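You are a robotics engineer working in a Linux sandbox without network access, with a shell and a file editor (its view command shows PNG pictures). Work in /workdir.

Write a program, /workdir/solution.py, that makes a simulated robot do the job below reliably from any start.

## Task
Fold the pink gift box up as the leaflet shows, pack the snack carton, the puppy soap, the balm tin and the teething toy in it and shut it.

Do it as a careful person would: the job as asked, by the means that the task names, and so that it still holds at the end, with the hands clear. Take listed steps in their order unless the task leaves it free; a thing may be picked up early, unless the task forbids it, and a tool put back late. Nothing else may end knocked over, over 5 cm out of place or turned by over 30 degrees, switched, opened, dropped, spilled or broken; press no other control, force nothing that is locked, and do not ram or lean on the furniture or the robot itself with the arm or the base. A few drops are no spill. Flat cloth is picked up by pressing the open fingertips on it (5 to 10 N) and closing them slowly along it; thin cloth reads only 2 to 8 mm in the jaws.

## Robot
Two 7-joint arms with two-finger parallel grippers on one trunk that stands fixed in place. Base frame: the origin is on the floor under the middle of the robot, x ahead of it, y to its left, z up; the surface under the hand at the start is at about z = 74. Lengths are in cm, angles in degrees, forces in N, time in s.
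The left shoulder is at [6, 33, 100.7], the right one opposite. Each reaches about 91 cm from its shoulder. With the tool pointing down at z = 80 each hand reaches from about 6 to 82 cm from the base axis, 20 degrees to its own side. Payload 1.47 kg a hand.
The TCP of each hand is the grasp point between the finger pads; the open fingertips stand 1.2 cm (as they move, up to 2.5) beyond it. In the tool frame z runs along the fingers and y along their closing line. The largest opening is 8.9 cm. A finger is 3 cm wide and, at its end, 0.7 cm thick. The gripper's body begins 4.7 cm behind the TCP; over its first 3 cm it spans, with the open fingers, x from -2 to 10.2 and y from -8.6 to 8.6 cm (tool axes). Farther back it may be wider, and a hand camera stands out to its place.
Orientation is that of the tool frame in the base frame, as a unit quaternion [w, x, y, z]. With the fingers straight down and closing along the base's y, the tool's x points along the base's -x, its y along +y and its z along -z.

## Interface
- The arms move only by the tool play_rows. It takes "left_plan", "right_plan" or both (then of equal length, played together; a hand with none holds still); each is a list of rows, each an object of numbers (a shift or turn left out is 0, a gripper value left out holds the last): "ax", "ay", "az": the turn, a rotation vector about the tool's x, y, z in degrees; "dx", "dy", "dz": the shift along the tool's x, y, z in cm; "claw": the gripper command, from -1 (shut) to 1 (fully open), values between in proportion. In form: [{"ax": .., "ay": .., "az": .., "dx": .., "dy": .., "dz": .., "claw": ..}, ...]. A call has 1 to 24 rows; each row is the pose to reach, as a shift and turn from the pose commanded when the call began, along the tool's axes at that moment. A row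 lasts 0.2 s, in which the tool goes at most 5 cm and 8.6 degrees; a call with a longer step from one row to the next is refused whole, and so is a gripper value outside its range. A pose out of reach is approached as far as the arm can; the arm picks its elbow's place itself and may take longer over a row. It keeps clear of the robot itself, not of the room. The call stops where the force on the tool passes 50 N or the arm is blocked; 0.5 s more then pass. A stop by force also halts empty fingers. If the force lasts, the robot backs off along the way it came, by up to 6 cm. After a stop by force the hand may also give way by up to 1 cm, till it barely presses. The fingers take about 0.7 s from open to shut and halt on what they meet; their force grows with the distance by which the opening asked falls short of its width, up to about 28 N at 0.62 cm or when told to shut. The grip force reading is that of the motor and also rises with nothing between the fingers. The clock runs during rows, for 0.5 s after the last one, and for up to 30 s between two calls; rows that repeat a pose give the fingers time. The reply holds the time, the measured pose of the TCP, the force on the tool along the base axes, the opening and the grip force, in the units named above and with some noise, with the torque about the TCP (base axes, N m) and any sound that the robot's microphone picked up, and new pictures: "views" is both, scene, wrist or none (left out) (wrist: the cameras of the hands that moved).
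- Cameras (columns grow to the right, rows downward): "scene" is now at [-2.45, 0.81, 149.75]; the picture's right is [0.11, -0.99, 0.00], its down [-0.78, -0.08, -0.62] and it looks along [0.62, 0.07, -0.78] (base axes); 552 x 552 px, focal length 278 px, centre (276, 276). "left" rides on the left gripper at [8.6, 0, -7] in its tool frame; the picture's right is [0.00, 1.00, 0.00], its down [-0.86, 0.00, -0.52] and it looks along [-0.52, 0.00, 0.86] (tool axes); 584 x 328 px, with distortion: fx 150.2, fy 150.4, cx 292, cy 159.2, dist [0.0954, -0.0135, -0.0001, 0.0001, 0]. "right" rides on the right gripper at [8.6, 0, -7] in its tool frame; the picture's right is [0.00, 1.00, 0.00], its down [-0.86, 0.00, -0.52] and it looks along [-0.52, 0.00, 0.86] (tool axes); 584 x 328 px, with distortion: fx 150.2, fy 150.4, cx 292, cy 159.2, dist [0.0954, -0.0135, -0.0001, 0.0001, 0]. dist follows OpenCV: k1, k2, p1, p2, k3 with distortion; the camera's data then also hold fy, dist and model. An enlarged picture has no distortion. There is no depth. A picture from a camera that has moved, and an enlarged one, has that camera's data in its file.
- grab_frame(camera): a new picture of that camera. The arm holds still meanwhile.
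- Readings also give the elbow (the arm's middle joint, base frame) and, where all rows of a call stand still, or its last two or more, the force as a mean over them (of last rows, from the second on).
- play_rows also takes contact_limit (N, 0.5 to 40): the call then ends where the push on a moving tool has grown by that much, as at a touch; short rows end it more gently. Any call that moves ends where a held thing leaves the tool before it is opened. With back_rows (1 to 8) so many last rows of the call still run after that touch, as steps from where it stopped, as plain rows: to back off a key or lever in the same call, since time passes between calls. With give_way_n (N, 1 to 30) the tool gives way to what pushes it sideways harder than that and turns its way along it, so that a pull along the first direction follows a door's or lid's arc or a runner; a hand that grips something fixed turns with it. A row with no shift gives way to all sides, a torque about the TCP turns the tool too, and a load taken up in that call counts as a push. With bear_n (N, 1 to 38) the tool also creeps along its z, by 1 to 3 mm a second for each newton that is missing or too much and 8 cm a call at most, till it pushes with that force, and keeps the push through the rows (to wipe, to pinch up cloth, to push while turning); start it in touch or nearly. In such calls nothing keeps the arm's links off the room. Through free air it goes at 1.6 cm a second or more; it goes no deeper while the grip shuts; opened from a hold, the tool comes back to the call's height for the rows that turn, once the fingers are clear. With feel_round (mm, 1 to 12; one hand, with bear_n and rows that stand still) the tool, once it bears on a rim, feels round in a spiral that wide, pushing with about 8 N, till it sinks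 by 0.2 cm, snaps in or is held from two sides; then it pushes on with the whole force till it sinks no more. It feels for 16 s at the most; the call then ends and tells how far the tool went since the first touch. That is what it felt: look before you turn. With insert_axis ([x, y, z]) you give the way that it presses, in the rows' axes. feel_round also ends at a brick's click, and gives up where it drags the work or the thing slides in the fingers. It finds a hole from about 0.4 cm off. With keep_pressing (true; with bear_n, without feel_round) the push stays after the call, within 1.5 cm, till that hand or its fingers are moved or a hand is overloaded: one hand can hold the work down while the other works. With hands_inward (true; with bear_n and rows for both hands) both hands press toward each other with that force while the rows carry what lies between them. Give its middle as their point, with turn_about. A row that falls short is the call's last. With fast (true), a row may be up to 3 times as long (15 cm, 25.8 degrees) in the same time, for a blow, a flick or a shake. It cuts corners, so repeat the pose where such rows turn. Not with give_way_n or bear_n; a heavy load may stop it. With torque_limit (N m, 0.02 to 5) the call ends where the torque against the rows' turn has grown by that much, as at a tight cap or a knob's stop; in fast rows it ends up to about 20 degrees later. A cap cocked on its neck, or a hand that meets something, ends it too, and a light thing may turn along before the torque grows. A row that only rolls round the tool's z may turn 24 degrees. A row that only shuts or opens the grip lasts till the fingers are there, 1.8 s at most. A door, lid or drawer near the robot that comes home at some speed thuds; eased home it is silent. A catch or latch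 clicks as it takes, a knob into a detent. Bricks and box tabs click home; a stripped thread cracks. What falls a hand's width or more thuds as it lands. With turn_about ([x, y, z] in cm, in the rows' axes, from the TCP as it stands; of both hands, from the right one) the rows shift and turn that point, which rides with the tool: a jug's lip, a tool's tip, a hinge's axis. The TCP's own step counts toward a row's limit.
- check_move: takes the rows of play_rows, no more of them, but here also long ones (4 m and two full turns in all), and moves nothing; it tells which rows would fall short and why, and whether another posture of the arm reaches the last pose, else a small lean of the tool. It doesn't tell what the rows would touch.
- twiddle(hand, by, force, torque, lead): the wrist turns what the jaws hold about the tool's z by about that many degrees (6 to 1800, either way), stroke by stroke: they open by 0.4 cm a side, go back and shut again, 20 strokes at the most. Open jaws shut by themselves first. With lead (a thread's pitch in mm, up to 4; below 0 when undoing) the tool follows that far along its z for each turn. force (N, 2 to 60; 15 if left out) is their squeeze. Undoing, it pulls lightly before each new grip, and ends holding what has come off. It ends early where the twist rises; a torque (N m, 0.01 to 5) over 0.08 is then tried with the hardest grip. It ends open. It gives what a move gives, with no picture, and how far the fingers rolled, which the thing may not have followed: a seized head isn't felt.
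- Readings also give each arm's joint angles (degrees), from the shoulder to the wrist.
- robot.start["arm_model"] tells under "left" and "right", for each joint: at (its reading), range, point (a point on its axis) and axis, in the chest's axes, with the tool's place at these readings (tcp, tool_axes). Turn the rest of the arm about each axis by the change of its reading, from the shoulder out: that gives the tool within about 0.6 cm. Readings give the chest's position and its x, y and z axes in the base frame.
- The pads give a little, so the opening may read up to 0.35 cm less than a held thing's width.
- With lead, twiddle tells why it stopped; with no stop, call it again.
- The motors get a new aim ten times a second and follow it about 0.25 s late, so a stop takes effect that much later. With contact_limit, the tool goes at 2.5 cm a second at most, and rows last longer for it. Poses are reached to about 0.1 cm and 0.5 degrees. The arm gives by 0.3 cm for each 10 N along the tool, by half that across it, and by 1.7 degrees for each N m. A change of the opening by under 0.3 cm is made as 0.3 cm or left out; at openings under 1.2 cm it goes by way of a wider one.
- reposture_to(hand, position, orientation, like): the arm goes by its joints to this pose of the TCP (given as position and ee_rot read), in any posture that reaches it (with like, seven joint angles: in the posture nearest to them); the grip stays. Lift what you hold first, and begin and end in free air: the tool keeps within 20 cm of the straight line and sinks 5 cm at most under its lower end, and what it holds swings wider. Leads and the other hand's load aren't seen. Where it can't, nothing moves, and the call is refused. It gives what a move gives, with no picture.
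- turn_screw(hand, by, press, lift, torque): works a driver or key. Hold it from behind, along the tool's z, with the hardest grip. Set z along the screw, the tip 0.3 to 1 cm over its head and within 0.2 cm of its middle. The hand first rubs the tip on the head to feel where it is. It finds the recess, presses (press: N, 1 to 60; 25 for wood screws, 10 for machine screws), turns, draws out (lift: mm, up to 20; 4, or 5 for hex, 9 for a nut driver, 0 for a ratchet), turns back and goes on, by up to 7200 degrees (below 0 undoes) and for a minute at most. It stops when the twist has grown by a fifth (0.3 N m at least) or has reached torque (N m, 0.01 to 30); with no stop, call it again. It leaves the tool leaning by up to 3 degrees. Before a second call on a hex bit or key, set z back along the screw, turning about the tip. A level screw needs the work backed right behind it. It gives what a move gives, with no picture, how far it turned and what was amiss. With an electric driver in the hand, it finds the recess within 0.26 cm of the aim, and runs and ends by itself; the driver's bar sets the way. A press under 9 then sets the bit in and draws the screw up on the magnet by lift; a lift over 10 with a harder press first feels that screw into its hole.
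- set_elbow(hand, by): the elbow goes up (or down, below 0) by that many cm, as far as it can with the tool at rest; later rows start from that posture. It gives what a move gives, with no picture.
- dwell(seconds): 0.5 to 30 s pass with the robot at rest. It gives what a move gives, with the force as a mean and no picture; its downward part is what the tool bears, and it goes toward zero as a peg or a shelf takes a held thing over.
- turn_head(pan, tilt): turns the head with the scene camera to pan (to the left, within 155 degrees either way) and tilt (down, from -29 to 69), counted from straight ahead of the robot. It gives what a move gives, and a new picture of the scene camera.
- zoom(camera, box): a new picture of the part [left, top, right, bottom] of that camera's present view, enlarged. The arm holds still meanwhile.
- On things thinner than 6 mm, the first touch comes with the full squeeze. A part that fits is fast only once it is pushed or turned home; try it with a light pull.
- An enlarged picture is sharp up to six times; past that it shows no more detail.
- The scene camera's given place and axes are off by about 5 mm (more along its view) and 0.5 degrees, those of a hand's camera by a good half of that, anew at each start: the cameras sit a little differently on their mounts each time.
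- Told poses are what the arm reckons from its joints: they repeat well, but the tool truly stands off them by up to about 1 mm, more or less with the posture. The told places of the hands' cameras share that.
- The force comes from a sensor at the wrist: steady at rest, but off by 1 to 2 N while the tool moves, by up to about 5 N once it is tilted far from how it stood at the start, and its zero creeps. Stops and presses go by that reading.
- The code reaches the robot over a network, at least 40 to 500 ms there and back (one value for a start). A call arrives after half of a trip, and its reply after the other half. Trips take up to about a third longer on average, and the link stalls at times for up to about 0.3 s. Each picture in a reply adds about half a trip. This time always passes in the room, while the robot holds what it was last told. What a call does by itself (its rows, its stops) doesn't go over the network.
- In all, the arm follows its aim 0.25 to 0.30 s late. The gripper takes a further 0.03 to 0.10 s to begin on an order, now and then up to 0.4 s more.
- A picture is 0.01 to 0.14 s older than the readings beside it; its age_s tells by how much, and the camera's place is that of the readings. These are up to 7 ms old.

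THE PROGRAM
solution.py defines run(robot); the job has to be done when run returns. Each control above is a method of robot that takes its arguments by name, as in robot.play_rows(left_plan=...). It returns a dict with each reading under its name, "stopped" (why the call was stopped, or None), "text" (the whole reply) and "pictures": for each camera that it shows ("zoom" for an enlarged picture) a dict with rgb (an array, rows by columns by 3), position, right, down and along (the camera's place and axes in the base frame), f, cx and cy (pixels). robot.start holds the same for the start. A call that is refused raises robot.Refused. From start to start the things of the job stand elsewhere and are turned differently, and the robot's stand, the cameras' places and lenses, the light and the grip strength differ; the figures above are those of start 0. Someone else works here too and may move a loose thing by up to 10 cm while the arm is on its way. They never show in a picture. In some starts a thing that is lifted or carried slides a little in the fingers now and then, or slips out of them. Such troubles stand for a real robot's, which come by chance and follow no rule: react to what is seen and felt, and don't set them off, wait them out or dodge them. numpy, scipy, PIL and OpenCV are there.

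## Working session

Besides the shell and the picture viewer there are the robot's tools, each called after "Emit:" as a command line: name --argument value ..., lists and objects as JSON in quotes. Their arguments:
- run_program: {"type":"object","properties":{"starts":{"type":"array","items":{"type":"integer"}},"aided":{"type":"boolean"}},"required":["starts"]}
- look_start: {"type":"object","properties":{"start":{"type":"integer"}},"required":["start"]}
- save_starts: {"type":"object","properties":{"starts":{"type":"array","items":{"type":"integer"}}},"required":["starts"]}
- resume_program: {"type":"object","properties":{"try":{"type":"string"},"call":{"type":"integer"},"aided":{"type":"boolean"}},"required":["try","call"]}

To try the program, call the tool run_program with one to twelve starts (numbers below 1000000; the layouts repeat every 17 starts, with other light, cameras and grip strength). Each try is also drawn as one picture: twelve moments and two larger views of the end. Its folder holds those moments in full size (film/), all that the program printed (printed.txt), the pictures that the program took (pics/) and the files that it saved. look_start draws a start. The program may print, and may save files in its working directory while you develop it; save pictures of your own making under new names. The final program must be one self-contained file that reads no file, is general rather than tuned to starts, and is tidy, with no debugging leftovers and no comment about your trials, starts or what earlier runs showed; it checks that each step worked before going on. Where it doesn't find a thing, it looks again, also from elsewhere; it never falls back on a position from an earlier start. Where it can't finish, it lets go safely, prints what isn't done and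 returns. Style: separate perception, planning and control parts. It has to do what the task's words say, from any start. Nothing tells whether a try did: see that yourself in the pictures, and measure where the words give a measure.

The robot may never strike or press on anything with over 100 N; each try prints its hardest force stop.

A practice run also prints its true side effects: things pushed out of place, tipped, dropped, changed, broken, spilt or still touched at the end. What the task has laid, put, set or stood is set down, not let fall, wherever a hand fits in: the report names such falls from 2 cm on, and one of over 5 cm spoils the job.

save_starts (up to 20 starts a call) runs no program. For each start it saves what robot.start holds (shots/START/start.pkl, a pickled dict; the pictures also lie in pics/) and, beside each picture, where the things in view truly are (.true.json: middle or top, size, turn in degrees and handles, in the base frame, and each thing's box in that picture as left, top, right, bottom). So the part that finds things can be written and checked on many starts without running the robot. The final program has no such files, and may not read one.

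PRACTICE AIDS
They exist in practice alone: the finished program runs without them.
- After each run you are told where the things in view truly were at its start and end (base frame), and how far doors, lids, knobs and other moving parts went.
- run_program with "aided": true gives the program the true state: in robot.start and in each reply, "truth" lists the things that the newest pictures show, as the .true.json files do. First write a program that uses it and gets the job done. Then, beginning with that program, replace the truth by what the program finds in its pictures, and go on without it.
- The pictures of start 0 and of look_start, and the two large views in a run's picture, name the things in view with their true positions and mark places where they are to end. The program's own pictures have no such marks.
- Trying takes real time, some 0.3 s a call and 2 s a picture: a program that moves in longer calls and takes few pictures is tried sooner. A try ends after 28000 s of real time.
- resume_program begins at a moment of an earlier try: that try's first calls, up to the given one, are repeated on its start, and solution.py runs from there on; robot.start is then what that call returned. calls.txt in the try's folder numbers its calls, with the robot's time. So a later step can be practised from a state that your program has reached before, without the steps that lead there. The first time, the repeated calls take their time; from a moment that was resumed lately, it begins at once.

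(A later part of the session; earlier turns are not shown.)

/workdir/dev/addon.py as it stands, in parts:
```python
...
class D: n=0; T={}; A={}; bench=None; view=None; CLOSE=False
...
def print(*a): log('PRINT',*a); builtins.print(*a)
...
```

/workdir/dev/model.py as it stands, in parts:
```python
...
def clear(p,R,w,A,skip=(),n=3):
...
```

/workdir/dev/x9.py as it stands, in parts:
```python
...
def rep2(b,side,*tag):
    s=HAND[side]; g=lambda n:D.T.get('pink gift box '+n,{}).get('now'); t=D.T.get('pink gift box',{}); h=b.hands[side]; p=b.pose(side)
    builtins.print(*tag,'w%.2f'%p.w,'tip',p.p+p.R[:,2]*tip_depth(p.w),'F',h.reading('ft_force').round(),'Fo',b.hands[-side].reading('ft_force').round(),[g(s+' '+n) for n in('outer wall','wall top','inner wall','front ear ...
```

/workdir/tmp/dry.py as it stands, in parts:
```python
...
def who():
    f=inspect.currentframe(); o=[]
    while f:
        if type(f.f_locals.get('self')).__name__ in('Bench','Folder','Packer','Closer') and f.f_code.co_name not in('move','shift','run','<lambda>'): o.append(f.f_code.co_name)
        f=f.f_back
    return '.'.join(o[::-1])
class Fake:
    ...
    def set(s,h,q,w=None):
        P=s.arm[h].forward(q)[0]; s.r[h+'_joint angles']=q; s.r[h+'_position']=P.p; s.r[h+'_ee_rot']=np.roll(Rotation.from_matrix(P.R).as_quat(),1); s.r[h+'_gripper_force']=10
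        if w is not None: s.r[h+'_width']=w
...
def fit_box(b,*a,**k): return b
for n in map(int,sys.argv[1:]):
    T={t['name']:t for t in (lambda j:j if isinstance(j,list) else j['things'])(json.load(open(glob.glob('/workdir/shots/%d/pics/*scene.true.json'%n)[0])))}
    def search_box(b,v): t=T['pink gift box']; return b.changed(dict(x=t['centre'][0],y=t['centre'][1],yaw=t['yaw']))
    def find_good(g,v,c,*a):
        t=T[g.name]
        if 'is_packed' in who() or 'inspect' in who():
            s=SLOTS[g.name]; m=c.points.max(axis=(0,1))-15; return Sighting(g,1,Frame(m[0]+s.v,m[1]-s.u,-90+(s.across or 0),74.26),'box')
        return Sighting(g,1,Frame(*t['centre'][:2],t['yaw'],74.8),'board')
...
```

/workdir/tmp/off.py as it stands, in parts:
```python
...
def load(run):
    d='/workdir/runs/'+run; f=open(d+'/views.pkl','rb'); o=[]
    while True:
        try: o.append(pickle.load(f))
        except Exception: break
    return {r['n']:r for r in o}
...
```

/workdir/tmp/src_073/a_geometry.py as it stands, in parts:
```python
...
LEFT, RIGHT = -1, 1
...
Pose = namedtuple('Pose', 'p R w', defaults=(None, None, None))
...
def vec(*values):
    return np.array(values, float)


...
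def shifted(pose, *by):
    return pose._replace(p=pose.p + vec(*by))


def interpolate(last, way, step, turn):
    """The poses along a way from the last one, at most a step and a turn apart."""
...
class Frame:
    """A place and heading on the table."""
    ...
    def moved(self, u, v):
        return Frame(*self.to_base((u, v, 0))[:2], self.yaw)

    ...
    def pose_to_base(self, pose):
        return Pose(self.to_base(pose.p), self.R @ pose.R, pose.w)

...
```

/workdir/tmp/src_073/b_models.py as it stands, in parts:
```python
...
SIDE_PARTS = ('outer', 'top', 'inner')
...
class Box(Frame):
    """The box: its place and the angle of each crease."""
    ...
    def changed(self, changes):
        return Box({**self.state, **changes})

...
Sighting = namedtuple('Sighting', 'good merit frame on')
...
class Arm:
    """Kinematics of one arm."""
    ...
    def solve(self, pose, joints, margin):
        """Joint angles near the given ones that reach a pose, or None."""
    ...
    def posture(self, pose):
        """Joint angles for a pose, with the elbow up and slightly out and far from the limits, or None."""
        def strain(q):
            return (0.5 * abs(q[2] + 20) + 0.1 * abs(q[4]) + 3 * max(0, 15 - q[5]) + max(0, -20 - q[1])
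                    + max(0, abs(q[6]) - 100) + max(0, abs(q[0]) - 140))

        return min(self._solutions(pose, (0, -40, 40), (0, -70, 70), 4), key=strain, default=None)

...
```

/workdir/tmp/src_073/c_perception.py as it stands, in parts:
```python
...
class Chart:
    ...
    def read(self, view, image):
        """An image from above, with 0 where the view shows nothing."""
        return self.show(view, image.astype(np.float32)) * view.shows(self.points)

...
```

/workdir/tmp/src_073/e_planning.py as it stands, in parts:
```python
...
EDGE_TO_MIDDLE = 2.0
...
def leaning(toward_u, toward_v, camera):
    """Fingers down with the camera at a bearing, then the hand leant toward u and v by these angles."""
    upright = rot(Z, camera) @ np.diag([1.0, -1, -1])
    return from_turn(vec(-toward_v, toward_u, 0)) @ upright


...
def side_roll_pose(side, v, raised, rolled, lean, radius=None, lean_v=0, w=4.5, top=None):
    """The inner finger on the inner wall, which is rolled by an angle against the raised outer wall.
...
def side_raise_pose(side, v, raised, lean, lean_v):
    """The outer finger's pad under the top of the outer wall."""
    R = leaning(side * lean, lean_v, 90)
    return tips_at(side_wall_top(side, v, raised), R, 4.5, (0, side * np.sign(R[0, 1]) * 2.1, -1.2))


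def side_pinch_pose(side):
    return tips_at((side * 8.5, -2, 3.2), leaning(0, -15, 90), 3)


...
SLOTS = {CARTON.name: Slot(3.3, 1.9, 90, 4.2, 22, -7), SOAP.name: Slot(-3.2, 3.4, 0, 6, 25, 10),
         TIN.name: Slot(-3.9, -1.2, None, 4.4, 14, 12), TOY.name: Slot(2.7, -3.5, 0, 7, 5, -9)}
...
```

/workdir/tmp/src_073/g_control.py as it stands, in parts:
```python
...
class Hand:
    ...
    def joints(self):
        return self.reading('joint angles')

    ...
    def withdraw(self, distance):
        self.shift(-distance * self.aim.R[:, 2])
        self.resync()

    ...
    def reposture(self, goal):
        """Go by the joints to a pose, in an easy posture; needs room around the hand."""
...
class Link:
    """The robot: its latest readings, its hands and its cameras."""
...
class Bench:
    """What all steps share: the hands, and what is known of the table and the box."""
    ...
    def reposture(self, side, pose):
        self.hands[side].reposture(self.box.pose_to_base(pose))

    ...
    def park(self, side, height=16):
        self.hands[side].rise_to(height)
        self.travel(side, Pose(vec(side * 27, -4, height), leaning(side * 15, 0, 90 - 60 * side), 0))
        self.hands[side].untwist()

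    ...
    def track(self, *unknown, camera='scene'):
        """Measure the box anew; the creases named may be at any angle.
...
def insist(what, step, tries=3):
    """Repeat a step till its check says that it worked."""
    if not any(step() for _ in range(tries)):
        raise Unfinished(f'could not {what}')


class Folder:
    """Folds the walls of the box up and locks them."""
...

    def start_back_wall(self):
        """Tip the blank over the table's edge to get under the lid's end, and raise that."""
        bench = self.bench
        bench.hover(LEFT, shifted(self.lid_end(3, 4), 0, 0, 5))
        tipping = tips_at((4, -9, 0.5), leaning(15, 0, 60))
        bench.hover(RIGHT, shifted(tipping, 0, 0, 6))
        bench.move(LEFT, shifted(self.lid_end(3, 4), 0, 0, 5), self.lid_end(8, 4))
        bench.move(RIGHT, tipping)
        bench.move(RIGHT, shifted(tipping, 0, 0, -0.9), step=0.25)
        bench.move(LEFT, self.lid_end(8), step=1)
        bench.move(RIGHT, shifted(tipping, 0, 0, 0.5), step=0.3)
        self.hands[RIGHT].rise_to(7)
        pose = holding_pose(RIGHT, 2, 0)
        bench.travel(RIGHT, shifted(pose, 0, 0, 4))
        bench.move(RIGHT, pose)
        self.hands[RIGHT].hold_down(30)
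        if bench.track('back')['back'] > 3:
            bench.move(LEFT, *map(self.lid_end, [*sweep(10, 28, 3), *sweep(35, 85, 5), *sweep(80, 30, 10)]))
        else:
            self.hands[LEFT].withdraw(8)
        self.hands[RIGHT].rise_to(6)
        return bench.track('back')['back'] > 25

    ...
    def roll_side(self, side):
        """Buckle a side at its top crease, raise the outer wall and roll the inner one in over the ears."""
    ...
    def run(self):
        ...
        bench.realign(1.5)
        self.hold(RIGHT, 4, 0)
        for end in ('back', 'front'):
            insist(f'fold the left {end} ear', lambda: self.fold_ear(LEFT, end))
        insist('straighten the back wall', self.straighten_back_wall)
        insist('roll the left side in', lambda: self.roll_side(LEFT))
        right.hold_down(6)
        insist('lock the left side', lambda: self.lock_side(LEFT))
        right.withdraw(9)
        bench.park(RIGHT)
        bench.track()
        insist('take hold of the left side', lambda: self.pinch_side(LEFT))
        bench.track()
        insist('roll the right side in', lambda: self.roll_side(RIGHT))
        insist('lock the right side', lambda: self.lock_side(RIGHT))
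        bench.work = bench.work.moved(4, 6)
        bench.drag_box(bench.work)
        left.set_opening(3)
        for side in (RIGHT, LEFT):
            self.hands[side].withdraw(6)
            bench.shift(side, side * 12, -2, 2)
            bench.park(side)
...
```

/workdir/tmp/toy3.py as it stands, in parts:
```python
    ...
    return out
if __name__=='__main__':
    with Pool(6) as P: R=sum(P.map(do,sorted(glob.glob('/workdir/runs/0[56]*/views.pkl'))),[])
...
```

```bash
cd /workdir && cat tmp/off.py && cat > tmp/flip.py <<'E'
exec(open('/workdir/tmp/off.py').read())
st=pickle.load(open('/workdir/shots/5/start.pkl','rb')); A=Arm(RIGHT,st['arm_model']['right'],vec(*st['chest position'])); print(A.limits.T)
side=RIGHT
def legs(v=-5.2):
    pose=side_roll_pose(side,v,0,0,12); r=lambda v,*S:[side_roll_pose(side,v,*s) for s in S]
    raising = ((v, 22, 55, 0), (-3.5, 40, 55, 0), (-2.5, 55, 48, -5), (-2.5, 72, 33, -10),(-2.5, 87, 18, -15))
    return [[shifted(pose,1.2,0,9)],[pose],r(v,(3,3,12),(7,9,12),(10,17,10),(12,27,3),(13,40,0),(13,55,0)),r(v,(13,68,3),(13,78,18),(13,90,22,3.2),(12,110,30,3.2),(10,130,30,3.2),(8,140,30,3.2)),r(v,(10,128,55,2.6)),[side_raise_pose(side,*s) for s in raising],r(-2.5,(88,120,15,3.8,-15,None),(89,140,8,4.0,-15,None),(90,148,2,4.4,-15,3.2,99),(90,159,-2,4.8,-15,2.6,98))]
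def with_q3(P,q3):
    q=A.posture(P)
    for _ in range(40):
        q[2]+=np.clip(q3-q[2],-6,6); q=A.solve(P,q,0)
    return q
for x,y in((41.5,26),(41.5,18),(47,18),(52,18)):
  F=Frame(x,y,-90); print(x,y)
  for q3 in(20,10,0,-10,-20,-35,-50):
    P=F.pose_to_base(Pose(vec(27,-4,16),leaning(15,0,30),0)); q=with_q3(P,q3); out=[q]; m=99; big=0
    for leg in legs():
        for row in interpolate(P,[F.pose_to_base(p) for p in leg],.5,4):
            q2=A.solve(row,q,0)
            if q2 is not None: big=max(big,abs(q2-q).max()); q=q2
            m=min(m,q[5])
        P=row; out.append(q)
    print(' ',q3,'min j6 %.0f step %.0f'%(m,big),*[','.join('%d'%a for a in o) for o in (out[0],out[4],out[5],out[7])],sep='  ')
E
python3 tmp/flip.py
```

```text
import pickle,json,glob,time,sys
exec(''.join(open(f).read() for f in sorted(glob.glob('/workdir/src/*.py'))))
np.set_printoptions(precision=2,suppress=True,linewidth=200)
def load(run):
    d='/workdir/runs/'+run; f=open(d+'/views.pkl','rb'); o=[]
    while True:
        try: o.append(pickle.load(f))
        except Exception: break
    return {r['n']:r for r in o}
def view(r,fresh=False,cam=None):
    c=cam
    if c is None:
        c=Camera.__new__(Camera); c.__dict__.update(r['cams'][r['name']])
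        if fresh: c.grey=None
    p=dict(r['pic']); p['rgb']=cv2.imdecode(p['rgb'],1)
    v=View(c,p,r['hull']); v.raw=p['rgb']; return v
def overlay(v,box=None,pink=False,tag=''):
    im=cv2.cvtColor((v.pink*210).astype(np.uint8),cv2.COLOR_GRAY2BGR) if pink else np.clip(v.raw*(170/v.camera.grey),0,255).astype(np.uint8)[...,::-1].copy()
    if box is not None:
        e=Edges(box,v); e.support(.3)
        for p,o in zip(e.pixels,e.offsets): cv2.circle(im,tuple(np.round(p*8).astype(int)),12,(0,0,255) if np.isnan(o) else (0,200,0),-1,cv2.LINE_AA,3)
    cv2.putText(im,str(tag),(5,22),0,.8,(0,255,255),2); return im
def save(ims,cols=3,size=552):
    ims=[cv2.resize(i,(size,size*i.shape[0]//i.shape[1]),interpolation=cv2.INTER_AREA) for i in ims]; h=max(i.shape[0] for i in ims)
    ims=[np.pad(i,((0,h-i.shape[0]),(0,0),(0,0))) for i in ims]
    while len(ims)%cols: ims.append(ims[0]*0)
    cv2.imwrite('/workdir/tmp/a.png',np.vstack([np.hstack(ims[i:i+cols]) for i in range(0,len(ims),cols)]))
_G={}; exec(open('/workdir/dev/lib0.py').read().split('import builtins')[0],_G)
Arm.hull=lambda a,j,p: a.forearm_hull(j)+hand_hull(p)
ARM={s:Arm(s,_G['MODEL'][HAND[s]],vec(0,0,100.7)) for s in HAND}
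[[-175. -116. -175.   -3. -175.  -95. -175.]
 [ 175.  118.  175.  181.  175.  178.  175.]]
41.5 26
   20  min j6 -21 step 13  21,-5,20,137,20,39,86  14,28,40,132,33,2,14  -22,69,68,139,19,-21,-9  88,41,-31,99,9,38,57
   10  min j6 -24 step 16  31,-4,10,137,19,39,87  21,26,34,130,48,5,3  -24,76,74,137,40,-23,-31  92,43,-35,99,14,39,54
   0  min j6 -6 step 20  41,-4,0,137,17,38,88  31,24,24,128,59,9,-5  6,33,40,127,115,23,-75  92,43,-36,99,15,39,54
   -10  min j6 2 step 15  51,-4,-10,137,16,38,89  42,23,13,127,67,12,-10  25,27,20,129,116,33,-69  93,44,-37,99,16,39,53
   -20  min j6 5 step 13  61,-5,-20,137,15,38,90  52,22,2,126,72,16,-13  38,26,6,130,117,38,-65  95,45,-40,99,20,40,51
   -35  min j6 10 step 11  76,-5,-35,137,12,37,92  66,23,-11,126,77,21,-15  54,25,-9,131,118,43,-62  99,47,-44,99,26,41,47
   -50  min j6 14 step 9  92,-7,-50,137,8,37,95  78,25,-24,125,82,25,-16  66,27,-22,131,119,48,-59  103,50,-49,98,32,43,43
41.5 18
   20  min j6 -1 step 16  11,-14,20,145,26,43,73  16,17,32,138,69,11,-20  0,24,35,139,108,33,-73  91,31,-35,118,7,29,54
   10  min j6 1 step 16  22,-13,10,145,22,42,75  28,15,20,138,73,14,-23  14,21,20,140,109,39,-70  93,32,-37,118,9,29,53
   0  min j6 3 step 15  32,-13,0,145,19,41,78  39,15,9,137,76,17,-24  27,20,7,140,110,43,-68  95,33,-39,118,13,30,50
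   -10  min j6 5 step 14  42,-14,-10,146,15,40,81  50,15,-2,137,79,20,-25  38,19,-3,140,111,46,-67  98,35,-43,117,17,30,47
   -20  min j6 7 step 13  52,-14,-20,146,11,40,84  61,15,-13,137,81,22,-26  49,20,-14,141,111,50,-66  102,37,-47,117,23,31,43
   -35  min j6 12 step 10  67,-17,-35,146,4,39,89  78,17,-31,137,84,27,-27  66,22,-31,141,113,55,-63  108,42,-53,116,33,34,36
   -50  min j6 -16 step 6  82,-21,-50,146,-6,39,97  162,-30,-122,145,-2,0,35  142,-63,-120,149,-18,-15,17  172,-28,-125,142,3,-10,33
47 18
   20  min j6 -3 step 10  7,-4,20,136,21,43,72  4,24,38,133,46,11,-6  -34,60,70,134,66,-1,-55  78,34,-28,110,4,31,52
   10  min j6 4 step 11  17,-4,10,136,20,43,73  14,22,28,131,55,14,-13  -10,33,43,131,94,26,-66  80,34,-30,110,6,31,50
   0  min j6 6 step 11  28,-4,0,136,19,42,74  24,20,17,131,62,18,-17  6,27,25,131,98,36,-64  83,35,-32,110,9,31,48
   -10  min j6 8 step 11  38,-4,-10,136,18,42,75  35,20,7,130,66,21,-20  19,25,11,132,101,42,-63  86,37,-36,110,13,31,45
   -20  min j6 10 step 10  48,-4,-20,136,17,42,76  44,20,-2,130,70,24,-21  30,24,0,132,102,46,-62  89,38,-39,110,18,32,42
   -35  min j6 13 step 9  63,-5,-35,136,14,41,77  57,21,-16,129,74,28,-24  44,25,-14,132,105,51,-61  94,41,-45,109,26,34,37
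   -50  min j6 17 step 8  78,-7,-50,136,11,41,80  69,22,-29,129,78,32,-25  55,27,-25,132,107,56,-59  98,45,-50,109,34,36,32
52 18
   20  min j6 2 step 8  5,3,20,126,17,44,73  0,30,38,126,28,14,4  -33,61,65,130,34,2,-26  65,37,-19,102,-1,33,52
   10  min j6 6 step 8  15,3,10,126,18,44,72  7,28,31,125,39,16,-3  -27,52,60,126,62,10,-47  69,38,-24,102,3,33,49
   0  min j6 9 step 8  25,3,0,126,19,44,71  16,26,21,123,48,19,-9  -9,37,40,123,83,27,-57  72,39,-27,102,6,33,46
   -10  min j6 11 step 8  34,3,-10,126,20,45,71  25,25,12,123,55,22,-14  5,32,23,123,90,36,-58  75,40,-30,102,11,34,43
   -20  min j6 13 step 8  44,3,-20,126,21,45,70  34,25,2,122,60,25,-17  17,30,10,123,93,42,-57  79,41,-34,102,16,34,40
   -35  min j6 16 step 8  59,4,-35,126,22,45,69  46,25,-10,121,66,30,-20  31,30,-4,123,97,48,-57  83,44,-40,101,23,36,35
   -50  min j6 20 step 7  74,5,-50,126,24,46,67  56,27,-21,121,71,34,-22  41,30,-15,123,100,53,-56  88,47,-45,101,30,37,31
```

```bash
cd /workdir && cat >> dev/x9.py <<'E'
def setup3(robot,x,y,yaw):
    robot.start['pictures']={n:robot.grab_frame(camera=n)['pictures'][n] for n in ('left','right','scene')}
    link=Link(robot); b=Bench(link); st={'x':x,'y':y,'yaw':yaw,'back':90,'front':90}
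    for n in('front ear','back ear'): st['right '+n]=st['left '+n]=90
    for n in SIDE_PARTS: st['left '+n]=90
    for t in robot.start.get('truth') or []: D.T[t['name']]=t
    b.box=Box(st); b.work=Frame(x,y,yaw); b.edge=Frame(x-2.3,20,-90); b.hands[LEFT].aim=b.hands[LEFT].aim._replace(w=0)
    builtins.print(D.T.get('pink gift box',{}).get('centre'),b.hands[RIGHT].joints(),b.pose(RIGHT).p,b.pose(LEFT).p,side_pinch_pose(LEFT).p)
    return b,Folder(b)
E
cat > dev/x10.py <<'E'
def run(robot):
    b,f=setup3(robot,41.9,25.85,-90.5)
    f.roll_side(RIGHT); rep2(b,RIGHT,'rolled',b.hands[RIGHT].joints())
E
./mk x1 x9 x10
```

```text
2043 solution.py
```

Emit:
resume_program --try "073_start7003" --call 172 --aided true

```text
start 7003: the program ran to its end; ended at 467 s after 15 calls; force stops 0; side effects: gift box right side is still touched; gift box right inner is still touched; gift box left side is still touched; gift box left inner is still touched; picture: runs/076_start7003/film.png
truly, at the start (base frame, cm): pink gift box middle [58.9, 27.9, 74.1], turned -104.0 degrees; snack carton middle [58.5, -15.0, 75.8], turned -108.0 degrees; pink gift box inside top [59.3, 27.8, 74.3], turned -104.0 degrees; puppy soap middle [66.1, -13.4, 75.7], turned -101.0 degrees; balm tin middle [52.9, -9.4, 75.7], turned -105.0 degrees; teething toy middle [45.8, -11.3, 75.7], turned -100.0 degrees; gift goods board middle [55.9, -12.8, 74.6], turned -105.0 degrees; pink gift box right front ear middle [47.8, 19.2, 74.1], turned to -0.0 degrees (shut 90.0, open 0.0); pink gift box front wall middle [50.3, 30.0, 74.1], turned to 0.0 degrees (shut 90.0, open 0.0); pink gift box right outer wall middle [56.1, 16.5, 74.1], turned to -0.0 degrees (shut 90.0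, open 0.0); pink gift box right wall top middle [55.3, 13.3, 74.1], turned to 0.0 degrees (shut 90.0, open 0.0); pink gift box right inner wall middle [54.6, 10.3, 74.1], turned to 0.0 degrees (shut 90.0, open 0.0); pink gift box left front ear middle [53.1, 40.7, 74.1], turned to -0.0 degrees (shut 90.0, open 0.0); pink gift box right back ear middle [64.7, 15.1, 74.1], turned to 0.0 degrees (shut 90.0, open 0.0); pink gift box left outer wall middle [61.6, 39.3, 74.1], turned to -0.0 degrees (shut 90.0, open 0.0); pink gift box back wall middle [67.4, 25.8, 74.1], turned to -0.0 degrees (shut 90.0, open 0.0)
truly, at the end (base frame, cm): pink gift box middle [42.1, 25.9, 74.2], turned -91.0 degrees; pink gift box inside top [42.5, 25.9, 74.3], turned -91.0 degrees; pink gift box right front ear middle [38.6, 17.5, 76.9], turned to 90.0 degrees (shut 90.0, open 0.0); pink gift box left front ear middle [38.9, 34.5, 76.9], turned to 89.5 degrees (shut 90.0, open 0.0); pink gift box left wall top middle [42.2, 34.4, 80.0], turned to 91.3 degrees (shut 90.0, open 0.0); pink gift box right inner wall middle [41.9, 18.9, 77.2], turned to 58.3 degrees (shut 90.0, open 0.0); pink gift box right wall top middle [41.9, 17.5, 79.9], turned to 99.6 degrees (shut 90.0, open 0.0); pink gift box right outer wall middle [41.9, 17.1, 77.1], turned to 90.4 degrees (shut 90.0, open 0.0); pink gift box left inner wall middle [42.2, 34.1, 77.1], turned to 89.2 degrees (shut 90.0, open 0.0); pink gift box left outer wall middle [42.2, 34.8, 77.1], turned to 89.6 degrees (shut 90.0, open 0.0); pink gift box left back ear middle [45.5, 34.4, 77.0], turned to 89.5 degrees (shut 90.0, open 0.0); pink gift box right back ear middle [45.2, 17.4, 77.0], turned to 90.0 degrees (shut 90.0, open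 0.0); pink gift box front wall middle [36.1, 26.0, 77.0], turned to 89.4 degrees (shut 90.0, open 0.0); pink gift box left lid wing middle [48.2, 35.6, 85.8], turned to 0.0 degrees (shut 90.0, open 0.0); pink gift box back wall middle [48.0, 25.8, 77.1], turned to 89.4 degrees (shut 90.0, open 0.0); pink gift box right lid wing middle [47.9, 16.0, 85.8], turned to -1.4 degrees (shut 90.0, open 0.0)
truly, parts that move: pink gift box right front ear turns from 90 (shut) to 0 (open) degrees: -0 at the start, -50.3 to 152.1 on the way, 90 at the end; pink gift box front wall turns from 90 (shut) to 0 (open) degrees: 0 at the start, -0.1 to 152.3 on the way, 89.4 at the end; pink gift box right outer wall turns from 90 (shut) to 0 (open) degrees: -0 at the start, -0 to 90.4 on the way, 90.4 at the end; pink gift box right wall top turns from 90 (shut) to 0 (open) degrees: 0 at the start, -0.4 to 126.9 on the way, 99.6 at the end; pink gift box right inner wall turns from 90 (shut) to 0 (open) degrees: 0 at the start, 0 to 58.3 on the way, 58.3 at the end; pink gift box left front ear turns from 90 (shut) to 0 (open) degrees: -0 at the start, -50.3 to 153.8 on the way, 89.5 at the end; pink gift box right back ear turns from 90 (shut) to 0 (open) degrees: 0 at the start, -33.5 to 146.8 on the way, 90 at the end; pink gift box left outer wall turns from 90 (shut) to 0 (open) degrees: -0 at the start, -0 to 90.5 on the way, 89.6 at the end
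[42.0, 25.9, 74.2] [ 44.4  -5.   -2.4 137.8  17.5  38.   90.6] [26.82 -4.31 15.96] [-8.61 -2.49  5.62] [-8.5  -2.64  5.58]
rolled [ 91.3  42.8 -35.1  99.3  13.9  39.4  55.2] w2.68 tip [ 7.51 -2.42  2.06] F [-1.  0.  5.] Fo [ 0. -1. -0.] [90.4, 99.6, 58.3, 90.0, 90.0] 89.4 89.4 [42.1, 25.9, 74.2] -91.0 c 0
```

```bash
cd /workdir && nproc && cat > tmp/flip2.py <<'E'
src=open('/workdir/tmp/flip.py').read().split('for x,y in')[0]; exec(src)
from multiprocessing import Pool
def one(a):
    q3,seed=a; g=np.random.default_rng(seed); x,y=[(41.7,25.7),(41.5,21),(41.5,18),(47,18),(47,25),(52,18)][seed%6]
    F=Frame(x+g.uniform(-.8,.8),y+g.uniform(-1.5,1.5),-90+g.uniform(-2,2))
    P=F.pose_to_base(Pose(vec(27,-4,16),leaning(15,0,30),0)); q=with_q3(P,q3+g.uniform(-3,3)); m=99
    for leg in legs(g.uniform(-5.6,-5)):
        for row in interpolate(P,[F.pose_to_base(p) for p in leg],4 if len(leg)==1 and leg[0].p[2]>9 else .45,4):
            q2=A.solve(row,q,0)
            if q2 is not None: q=q2
            m=min(m,q[5])
        P=row
    return m,q[5]
with Pool() as p:
  for q3 in(12,4,-3,-10,-20,-28,-36):
    r=np.array(p.map(one,[(q3,s) for s in range(120)])).reshape(-1,6,2)
    print(q3,'flips',(r[...,1]<10).sum(0),'min j6',r[...,0].min(0).round())
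E
time OMP_NUM_THREADS=1 python3 tmp/flip2.py
```

```text
2
[[-175. -116. -175.   -3. -175.  -95. -175.]
 [ 175.  118.  175.  181.  175.  178.  175.]]
12 flips [2 2 0 0 0 0] min j6 [-81. -75.  -1.  -1. -15.   1.]
4 flips [15  0  0  0  0  0] min j6 [-81.  -3.   1.   4. -17.   6.]
-3 flips [2 0 0 0 0 0] min j6 [-73.   0.   2.   5. -16.   8.]
-10 flips [0 0 0 0 0 0] min j6 [-0.  2.  4.  7.  2. 10.]
-20 flips [0 0 0 0 0 0] min j6 [ 4.  5.  6.  9.  7. 12.]
-28 flips [0 0 0 0 0 0] min j6 [ 6.  7.  8. 11.  9. 14.]
-36 flips [0 0 0 0 0 0] min j6 [ 8. 10. 11. 13. 12. 15.]
real	0m48.332s
user	1m35.202s
sys	0m0.075s
```

```bash
cd /workdir && python3 - <<'E'
p='src/g_control.py'; s=open(p).read()
old="""        right.withdraw(9)
        bench.park(RIGHT)
        bench.track()
        insist('take hold"""
new="""        right.withdraw(9)
        bench.park(RIGHT)
        # Elbow out, or the wrist may fold over toward the left arm while the hand raises the side.
        right.reposture(right.aim)
        bench.track()
        insist('take hold"""
assert old in s; open(p,'w').write(s.replace(old,new))
E
./mk; sed -n 553,821p src/g_control.py
cat > tmp/mc.py <<'E'
# Monte-Carlo of the arm postures over the whole program: python3 tmp/mc.py first count
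exec(open('/workdir/tmp/dry.py').read().split('for n in map(int')[0])
from multiprocessing import Pool
import io,contextlib
_set=Fake.set
def set_(s,h,q,w=None):
    _set(s,h,q,w); s.tr.append((s.n,who() or 'run',h[0],*q))
Fake.set=set_
def one(seed):
    global EDGE,search_box,find_good,plan_work_place,measure_box
    g=np.random.default_rng(seed); n=seed%17
    T={t['name']:t for t in (lambda j:j if isinstance(j,list) else j['things'])(json.load(open(glob.glob('/workdir/shots/%d/pics/*scene.true.json'%n)[0])))}
    def search_box(b,v): t=T['pink gift box']; return b.changed(dict(x=t['centre'][0],y=t['centre'][1],yaw=t['yaw']))
    def find_good(gd,v,c,*a):
        t=T[gd.name]
        if 'is_packed' in who():
            s=SLOTS[gd.name]; m=c.points.max(axis=(0,1))-15; return Sighting(gd,1,Frame(m[0]+s.v,m[1]-s.u,-90+(s.across or 0),74.26),'box')
        return Sighting(gd,1,Frame(*t['centre'][:2],t['yaw'],74.8),'board')
    EDGE={0:45.2,1:50,13:44.8}.get(n,39.7)+g.uniform(-.8,.8)
    u={16:g.uniform(-6,-4.5),2:g.uniform(-2,1),12:g.uniform(-1,2)}.get(n,2)
    def plan_work_place(edge,clutter): return edge.moved(u,EDGE_TO_MIDDLE)
    off=dict(x=g.uniform(-.4,.4),y=g.uniform(-1.2,1.2),yaw=g.uniform(-1.5,1.5))
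    def measure_box(b,v,un):
        if 'start_back_wall' in who() and off: b=b.changed({k:b[k]+d for k,d in off.items()}); off.clear()
        return b.changed({n:max(b[n],30) for n in un if n=='back'})
    r=Fake(n); r.tr=[]; o=io.StringIO()
    with contextlib.redirect_stdout(o): run(r)
    return seed,o.getvalue(),r.tr
if __name__=='__main__':
    seeds=eval(sys.argv[1])
    with Pool() as p: R=p.map(one,seeds,1)
    pickle.dump(R,open('/workdir/tmp/mc.pkl','wb'))
E
time OMP_NUM_THREADS=1 python3 tmp/mc.py "range(17)"
```

```text
1926 solution.py
class Packer:
    """Lays the goods into the open box with the right hand."""

    def __init__(self, bench):
        self.bench, self.hand, self.link = bench, bench.hands[RIGHT], bench.link
        self.waiting, self.neighbours, self.visited = [CARTON, SOAP, TIN, TOY], [], []

    def search(self, good):
        """Look for a good and its waiting neighbours from the hand, then from the head."""
        bench, chart = self.bench, self.bench.table_top
        self.hand.rise_to(22)
        self.hand.travel(Pose(vec(bench.edge.origin[0] + 8, -14, TABLE + 24), leaning(-25, 0, 165), OPEN))
        self.hand.untwist()
        view = self.link.look('right', chart.points[chart.y < 5])
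        seen = [find_good(good, view, chart)]
        self.neighbours = list(filter(None, (find_good(other, view, chart) for other in self.waiting)))
        if not seen[0] or seen[0].merit < 0.35:
            bench.stand_aside()
            seen.append(find_good(good, bench.look_at_table(), chart))
        return max(filter(None, seen), key=lambda found: found.merit, default=None)

    def sight(self, good, point, surface=None):
        """Look for a good near a point, from the hand."""
        view = self.link.look('right', point[None], 10)
        return find_good(good, view, self.bench.table_top.part(point, 15), surface)

    def approach(self, slot, found):
        """Go above a good till it is seen where it was thought to be; gives that sighting and the grip."""
        grip = None
        for attempt in range(5):
            grip = found and plan_grip(slot, found.frame, self.neighbours, self.hand.arm, like=grip)
            if not grip:
                break
            shift = plan_room(self.bench.box, grip)
            if shift:
                self.bench.bring_box(self.bench.box.moved(-shift - 1, 0))
            above = shifted(grip, 0, 0, 7)._replace(w=OPEN)
            if attempt and norm(above.p - self.hand.pose().p) < 0.6:
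                return found, grip
            if norm(to_turn(above.R.T @ self.hand.aim.R)) > 30:
                self.hand.rise_to(18)
                self.hand.reposture(shifted(above, -5, 0, 7))
            self.hand.travel(above)
            found = self.sight(found.good, found.frame.origin + Z)
        return found, None

    def pull_clear(self, slot, found):
        """Drag a good that can't be gripped a little way, under the shut fingertips."""
        hand = self.hand
        found, touch = self.approach(slot._replace(across=None, width=0, pitch=10), found)
        if touch:
            hand.set_opening(0)
            hand.move([touch], step=0.4, contact_limit=2)
            pull = plan_pull(found.frame.origin, self.neighbours, self.bench.box)
            hand.bear(4, way=[Pose(), Pose(), shifted(hand.aim, *pull)], step=0.4)

    def holds(self):
        return self.hand.reading('gripper_force') > 2.5

    def has_moved(self, found):
        """Look between the fingers; but if the good is then seen at the same place from above, trust that."""
        place = found.frame.origin
        if any(norm(place - earlier) < 0.7 for earlier in self.visited):
            return False
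        self.visited.append(place)
        now = self.sight(found.good, place + Z, found.on)
        return now is not None and norm(now.frame.origin - place) > 1.5

    def pick(self, found, grip):
        """Grip a good lightly, if it still lies where the fingers come down."""
        hand, wide = self.hand, min(OPEN, grip.w + JAW_PLAY)
        hand.move([shifted(grip, 0, 0, 4)._replace(w=wide)])
        hand.move([grip._replace(w=wide)], step=0.4, contact_limit=4)
        if hand.pose().p[2] < grip.p[2] + 0.7 and not self.has_moved(found):
            w = hand.set_opening(grip.w - 0.35)
            if self.holds() and abs(w - grip.w) < 0.45:
                return True
        hand.set_opening(wide)
        return False

    def carry(self, way):
        return self.hand.move(way, step=2, turn=6, carrying=True) and self.holds()

    def lay(self, slot):
        """Carry a good low to the side of the box, lift it over the wall and set it down."""
        bench, hand, goal = self.bench, self.hand, laying_pose(slot)._replace(w=None)
        if not hand.shift(2.8 * Z, step=1, carrying=True):
            return False
        if not self.carry(plan_carry(hand.aim, hand.joints()[6], bench.box, self.neighbours, hand.arm)):
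            return False
        bench.track()
        way = [goal._replace(p=vec(17, -2, goal.p[2] + 4)), goal._replace(p=vec(15, -2, goal.p[2] + 7.5))]
        for inward in (0, 0.8, 1.6):
            spot = shifted(goal, *(-inward * unit(vec(slot.u, slot.v, 0))))
            if not self.carry(map(bench.box.pose_to_base, [*way, shifted(spot, 0, -0.3, 7.5)])):
                return False
            descent = shifted(spot, 0, -0.3, 2.6), shifted(spot, 0, 0, 2.3), shifted(spot, 0, 0, -0.15)
            bench.move(RIGHT, *descent, step=0.3, contact_limit=2, carrying=True)
            if bench.pose(RIGHT).p[2] < goal.p[2] + 3.3:
                hand.move([Pose(w=w) for w in sweep(slot.width, slot.width + 0.7, 0.35)])
                bench.shift(RIGHT, -np.sign(slot.u) * 0.3, 0, 3, step=1)
                return True
            way = [shifted(spot, 0, -0.3, 7.5)]
        return False

    def put_aside(self):
        """Set a good that is still in the hand down beside the box."""
        hand, height = self.hand, self.hand.aim.p[2] - TABLE
        hand.move([Pose(self.bench.box.to_base(BESIDE_BOX + height * Z))], step=2)
        hand.shift((2 - height) * Z, step=0.4, contact_limit=2)
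        hand.set_opening(OPEN)

    def is_packed(self, good):
        bench, above = self.bench, Pose(vec(1, -1, 16), leaning(0, -10, -90), OPEN)
        self.hand.rise_to(14)
        if bench.pose(RIGHT).p[0] > 10:
            bench.travel(RIGHT, shifted(above, 27, -2, 4))
        bench.move(RIGHT, above)
        found = self.sight(good, bench.box.to_base(1.3 * Z), 'box')
        return found is not None and bench.box.encloses(found.frame.origin)

    def pack(self, good, attempt):
        slot = SLOTS[good.name]
        found = self.search(good)
        outside = found and not self.bench.box.encloses(found.frame.origin)
        self.bench.realign(10)
        if outside:
            if attempt % 4 == 3 or not plan_grip(slot, found.frame, self.neighbours, self.hand.arm):
                self.pull_clear(slot, found)
                return False
            found, grip = self.approach(slot, found)
            if not (grip and self.pick(found, grip) and self.lay(slot)):
                if self.holds():
                    self.put_aside()
                return False
        return self.is_packed(good)

    def run(self):
        while self.waiting:
            good, attempts = self.waiting.pop(0), itertools.count()
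            insist(f'pack the {good.name}', lambda: self.pack(good, next(attempts)), 10)
        self.bench.shift(RIGHT, 20, -3, 0)
        self.bench.park(RIGHT)


class Closer:
    """Folds the lid's wings and tuck flap, and shuts the lid with them inside."""

    def __init__(self, bench):
        self.bench, self.hands, self.wait = bench, bench.hands, bench.link.wait

    def hold_front(self, side):
        """Hold the box down by its front wall."""
        insist('take hold of the front wall', lambda: self.bench.pinch_front(side))
        self.hands[side].hold_down(15)
        self.bench.track()

    def fold_wing(self, side):
        bench, name = self.bench, f'{HAND[side]} wing'
        first = max(0, bench.box[name] - 20)

        def pose(angle):
            return with_lid(bench.box, wing_pose(side, angle))

        astride = shifted(pose(first), 0, 3.2 * (first < 20), 0)
        bench.reposture(side, shifted(astride, side * 5, 0, 7))
        if not bench.ease(side, astride):
            return False
        bench.move(side, *map(pose, sweep(first, 154, 7)), step=0.5)
        bench.move(side, pose(178), pose(178))
        doubled = 0.45 < self.hands[side].pose().w < 1.0
        bench.move(side, pose(160))
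        self.wait(8)
        bench.move(side, *map(pose, (150, 130, 110, 95, 80)), shifted(pose(80), side * 10, 0, 6))
        bench.box = bench.box.changed({name: WING_AT_REST})
        bench.track(*[name] * (not doubled))
        return doubled

    def fold_flap(self):
        bench = self.bench
        first = bench.box['flap']

        def pose(angle, w=0):
            return with_lid(bench.box, flap_pose(angle, w))

        bench.reposture(RIGHT, shifted(pose(first, 3), 14, 0, 3))
        if not bench.ease(RIGHT, pose(first, 3)):
            return False
        self.hands[RIGHT].set_opening(0)
        bench.move(RIGHT, *map(pose, sweep(first, 95, 5)))
        held = 0.15 < self.hands[RIGHT].pose().w < 0.6
        bench.move(RIGHT, *map(pose, sweep(95, 55, 7)))
        self.hands[RIGHT].set_opening(3)
        bench.shift(RIGHT, 13, 0, 2)
        bench.box = bench.box.changed({'flap': FLAP_AT_REST * held})
        bench.track(*['flap'] * (not held))
        return held

    def back_up(self):
        """Put the right fingers behind the box, so that it doesn't slide away."""
        bench = self.bench
        bench.reposture(RIGHT, shifted(backstop_pose(), 14, 2, 10))
        bench.track()
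        bench.move(RIGHT, shifted(backstop_pose(), 0, 1.5, 0))
        bench.move(RIGHT, backstop_pose(), step=0.5)

    def tuck_flap(self):
        """Astride the lid's front crease, bend the flap in and lower it behind the front wall."""
        bench = self.bench
        lid = bench.box['lid'] + (bench.box['back'] - 90) * (1 + WALL / LID_LENGTH)
        if lid < 25:
            # The jaws open while the flap still slopes up, or the rear finger would drag the lid back.
            stations = ((lid, FLAP_AT_REST - lid, 0, 0), (lid + 2, 62 - lid, 0, 0), (lid + 3, 72 - lid, 0, 0),
                        *[(lid + 3, 72 - lid, 0, 5)] * 3, (lid + 4, 90, 0, 5), (lid + 5, 104, 0, 5),
                        (lid + 8, 104, 0), (lid / 2 + 20, 96, 0), (lid / 4 + 32, 88, 0), (40, 92, 8))
        else:
            stations = ((lid - 5, 60, 8), (lid, 75, 10), (lid / 2 + 24, 88, 12))
        way = [lid_grip_pose(*station) for station in (*stations, (48, 100, 14))]
        self.hands[LEFT].rise_to(way[0].p[2] + 4)
        bench.move(LEFT, shifted(way[0], 0, 0, 4))
        bench.move(LEFT, *way, step=0.55)
        bench.move(LEFT, *(lid_grip_pose(50, flap, 17, gap=0.3) for flap in (110, 118, 122)), step=0.3)
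        way = [lid_grip_pose(lid, 122, 18, gap=0.3) for lid in (56, 62, 68)]
        return bench.move(LEFT, *way, lid_grip_pose(76, 114, 13, radius=2.1), step=0.3, contact_limit=8)

    def press_lid(self):
        for lid in (78, 85, 91):
            self.bench.move(LEFT, lid_press_pose(lid), step=0.3, contact_limit=12)
        self.wait(5)

    def is_shut(self):
        """Look at the lid from the side."""
        bench = self.bench
        bench.move(RIGHT, Pose(vec(18, 0, 16), leaning(37, 0, 0), OPEN))
        if looks_shut(bench.box, bench.link.look('right', np.vstack(bench.box.outlines()))):
            return True
        bench.box = bench.box.changed({'lid': 50, 'flap': 60})
        bench.track('lid', camera='right')
        return False

    def shut_lid(self):
        bench, hand = self.bench, self.hands[LEFT]
        tucked = bench.box['lid'] > FLAP_ENTERS
        self.back_up()
        if tucked:
            bench.move(LEFT, shifted(lid_press_pose(78), 0, 0, 7))
        if tucked or self.tuck_flap():
            self.press_lid()
        hand.set_opening(OPEN)
        hand.withdraw(8)
        bench.shift(LEFT, -20, 0, 6)
        bench.shift(RIGHT, 12, 2, 6)
        return self.is_shut()

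    def run(self):
        bench = self.bench
        bench.realign(3)
        self.hold_front(RIGHT)
        insist('fold the left wing', lambda: self.fold_wing(LEFT))
        bench.release_front(RIGHT)
        bench.shift(RIGHT, 12, 0, 2)
        self.hold_front(LEFT)
        insist('fold the tuck flap', self.fold_flap)
        insist('fold the right wing', lambda: self.fold_wing(RIGHT))
        bench.release_front(LEFT)
        insist('shut the lid', self.shut_lid)
        bench.park(RIGHT)


real	1m7.674s
user	2m6.718s
sys	0m0.878s
```

```bash
cd /workdir && time OMP_NUM_THREADS=1 python3 tmp/mc.py "list(range(85))+[16+17*k for k in range(5,30)]+[1+17*k for k in range(5,15)]+[2+17*k for k in range(5,12)]" && cat > tmp/mc2.py <<'E'
import pickle,collections,numpy as np,re
R=pickle.load(open('/workdir/tmp/mc.pkl','rb')); S=collections.OrderedDict(); notes=collections.Counter()
for seed,out,tr in R:
    for l in out.split('\n'):
        if l.strip(): notes[re.sub(r'^\s*\d+ ','',l).split('[')[0][:70].split(' sink')[0]]+=1
    last={}
    for n,w,h,*q in tr:
        q=np.array(q); k=('.'.join(w.split('.')[:2 if w.startswith(('pack','shut')) else 1]),h); e=S.setdefault(k,dict(lo=q*1,hi=q*1,neg=set(),step=0))
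        e['lo']=np.minimum(e['lo'],q); e['hi']=np.maximum(e['hi'],q)
        if q[5]<-12: e['neg'].add(seed)
        if h in last and last[h][0]==n: e['step']=max(e['step'],abs(q-last[h][1]).max() if 'reposture' not in w else 0)
        last[h]=n,q
for k,e in S.items(): print(k[0][:26].ljust(26),k[1],' '.join('%d..%d'%(a,b) for a,b in zip(e['lo'],e['hi'])),'NEG',len(e['neg']),sorted({s%17 for s in e['neg']}))
for k,c in notes.most_common(14): print(c,k)
E
python3 tmp/mc2.py
```

```text
survey                     l -1..41 -20..-6 -13..-2 118..131 -4..0 67..68 -151..79 NEG 0 []
survey                     r -1..115 -43..-20 -89..-10 97..131 -43..-4 68..84 -149..79 NEG 0 []
slide_blank                l -23..28 -20..53 -13..32 71..143 -25..14 24..74 -83..119 NEG 0 []
calibrate                  l -31..40 -25..25 -35..42 93..142 -18..14 38..77 -92..122 NEG 0 []
calibrate                  r -1..69 -23..45 -30..33 47..136 -17..22 54..88 75..154 NEG 0 []
start_back_wall            l -59..13 -25..88 -39..62 39..133 -7..73 42..98 -50..111 NEG 0 []
start_back_wall            r 0..77 -23..46 -30..29 90..137 -7..56 14..61 53..126 NEG 0 []
set_back_wall              r 6..70 9..43 -24..31 91..140 13..62 13..35 72..125 NEG 0 []
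set_back_wall              l -87..12 -20..84 -23..87 48..155 -8..73 27..98 -50..10 NEG 0 []
run                        l -125..54 -27..53 -49..118 74..162 -55..55 7..100 -50..66 NEG 0 []
park                       l -126..46 -31..53 -52..123 74..160 -52..53 30..100 -50..72 NEG 0 []
hold                       l -36..19 -23..24 -39..31 121..155 5..53 27..61 17..74 NEG 0 []
park                       r -76..174 -31..52 -131..130 97..160 -42..130 -65..61 -142..134 NEG 1 [12]
set_front_wall             r -3..109 -17..48 -42..36 100..151 -87..26 3..52 64..150 NEG 0 []
fold_ear                   r -47..101 -12..70 -46..92 46..151 -21..128 -72..79 -15..164 NEG 17 [3, 4, 5, 6, 7, 8, 9, 10, 11, 12, 14, 15]
hold                       r 5..70 -16..43 -25..32 92..148 12..50 13..46 68..128 NEG 0 []
fold_ear                   l -45..32 -49..55 -42..53 64..181 -5..139 -3..93 -27..100 NEG 0 []
straighten_back_wall       l -43..23 -26..39 -48..27 76..158 -5..58 46..102 -52..75 NEG 0 []
roll_side                  l -43..46 -20..39 -64..68 76..172 -33..69 2..102 -84..41 NEG 0 []
run                        r 0..174 -24..43 -125..36 78..148 -42..50 13..58 -142..130 NEG 0 []
lock_side                  l -43..53 -33..12 -43..68 144..173 -33..39 2..28 -10..41 NEG 0 []
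pinch_side                 l -30..53 -32..9 -43..55 146..171 -17..38 6..27 -11..27 NEG 0 []
roll_side                  r 11..107 -17..44 -51..22 97..151 4..118 2..55 -68..92 NEG 0 []
lock_side                  r 75..117 24..44 -62..-31 97..123 9..32 27..44 35..54 NEG 0 []
drag_box                   l -94..48 -13..19 -35..112 132..170 -39..32 6..16 -5..46 NEG 0 []
pack.search                r -26..81 -22..49 -59..49 59..140 -42..32 33..77 -135..83 NEG 0 []
pack.approach              r 11..73 -22..68 -51..4 32..141 -41..43 16..97 -170..171 NEG 0 []
pack.pick                  r 11..70 10..71 -41..-6 36..138 -57..50 7..93 -175..171 NEG 0 []
pack.lay                   r -10..97 4..71 -66..39 37..152 -67..49 -1..91 -174..171 NEG 0 []
pack.is_packed             r 17..80 25..52 -35..43 58..105 -58..13 21..77 -136..-89 NEG 0 []
hold_front                 r 51..67 4..41 -23..-14 88..127 10..21 36..52 112..132 NEG 0 []
fold_wing                  l -11..11 10..43 -24..-12 69..125 42..58 63..91 42..60 NEG 0 []
release_front              r 52..67 19..40 -19..-14 89..113 17..21 36..53 118..132 NEG 0 []
hold_front                 l 14..35 -19..18 -27..-3 123..152 0..17 27..49 82..102 NEG 0 []
fold_flap                  r 17..58 5..40 -26..-5 85..139 82..148 46..80 -74..59 NEG 0 []
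fold_wing                  r 21..50 6..45 -24..-10 76..123 58..74 41..69 62..76 NEG 0 []
release_front              l 21..35 -12..17 -20..-3 123..152 6..17 28..44 86..102 NEG 0 []
shut_lid.back_up           r 17..41 32..78 -23..-10 35..98 61..74 58..88 -21..-1 NEG 0 []
shut_lid.tuck_flap         l 21..39 -24..28 -19..0 77..155 -17..11 12..75 94..135 NEG 0 []
shut_lid.press_lid         l 25..38 -5..18 -11..0 125..157 -10..4 11..24 110..130 NEG 0 []
shut_lid                   l 12..38 -35..18 -31..1 129..159 -13..4 11..46 85..130 NEG 0 []
shut_lid                   r 18..39 36..67 -22..-11 52..97 63..73 60..84 -24..-8 NEG 0 []
shut_lid.is_shut           r 20..57 4..56 -37..-15 64..130 56..72 40..82 -18..78 NEG 0 []
pack.approach              l 12..33 -19..2 -47..-8 128..152 2..17 28..60 20..100 NEG 0 []
realign                    l 2..34 -32..2 -44..3 134..162 0..18 27..58 31..103 NEG 0 []
127 The gift box is folded, packed and shut.
49  right near limit 
49 park.travel right near limit 
26 park right swing 5
19 park right swing 6
10 pack.approach right near limit 
10 pack.pick right near limit 
10 pack.lay right near limit 
7 fold_ear right unreachable 
5 pack.lay.carry right near limit 
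4 start_back_wall.hover.travel left unreachable 
4 park right swing 4
1 park left swing 9
1 fold_ear.ease left unreachable 
real	7m42.327s
user	15m1.829s
sys	0m3.828s
```

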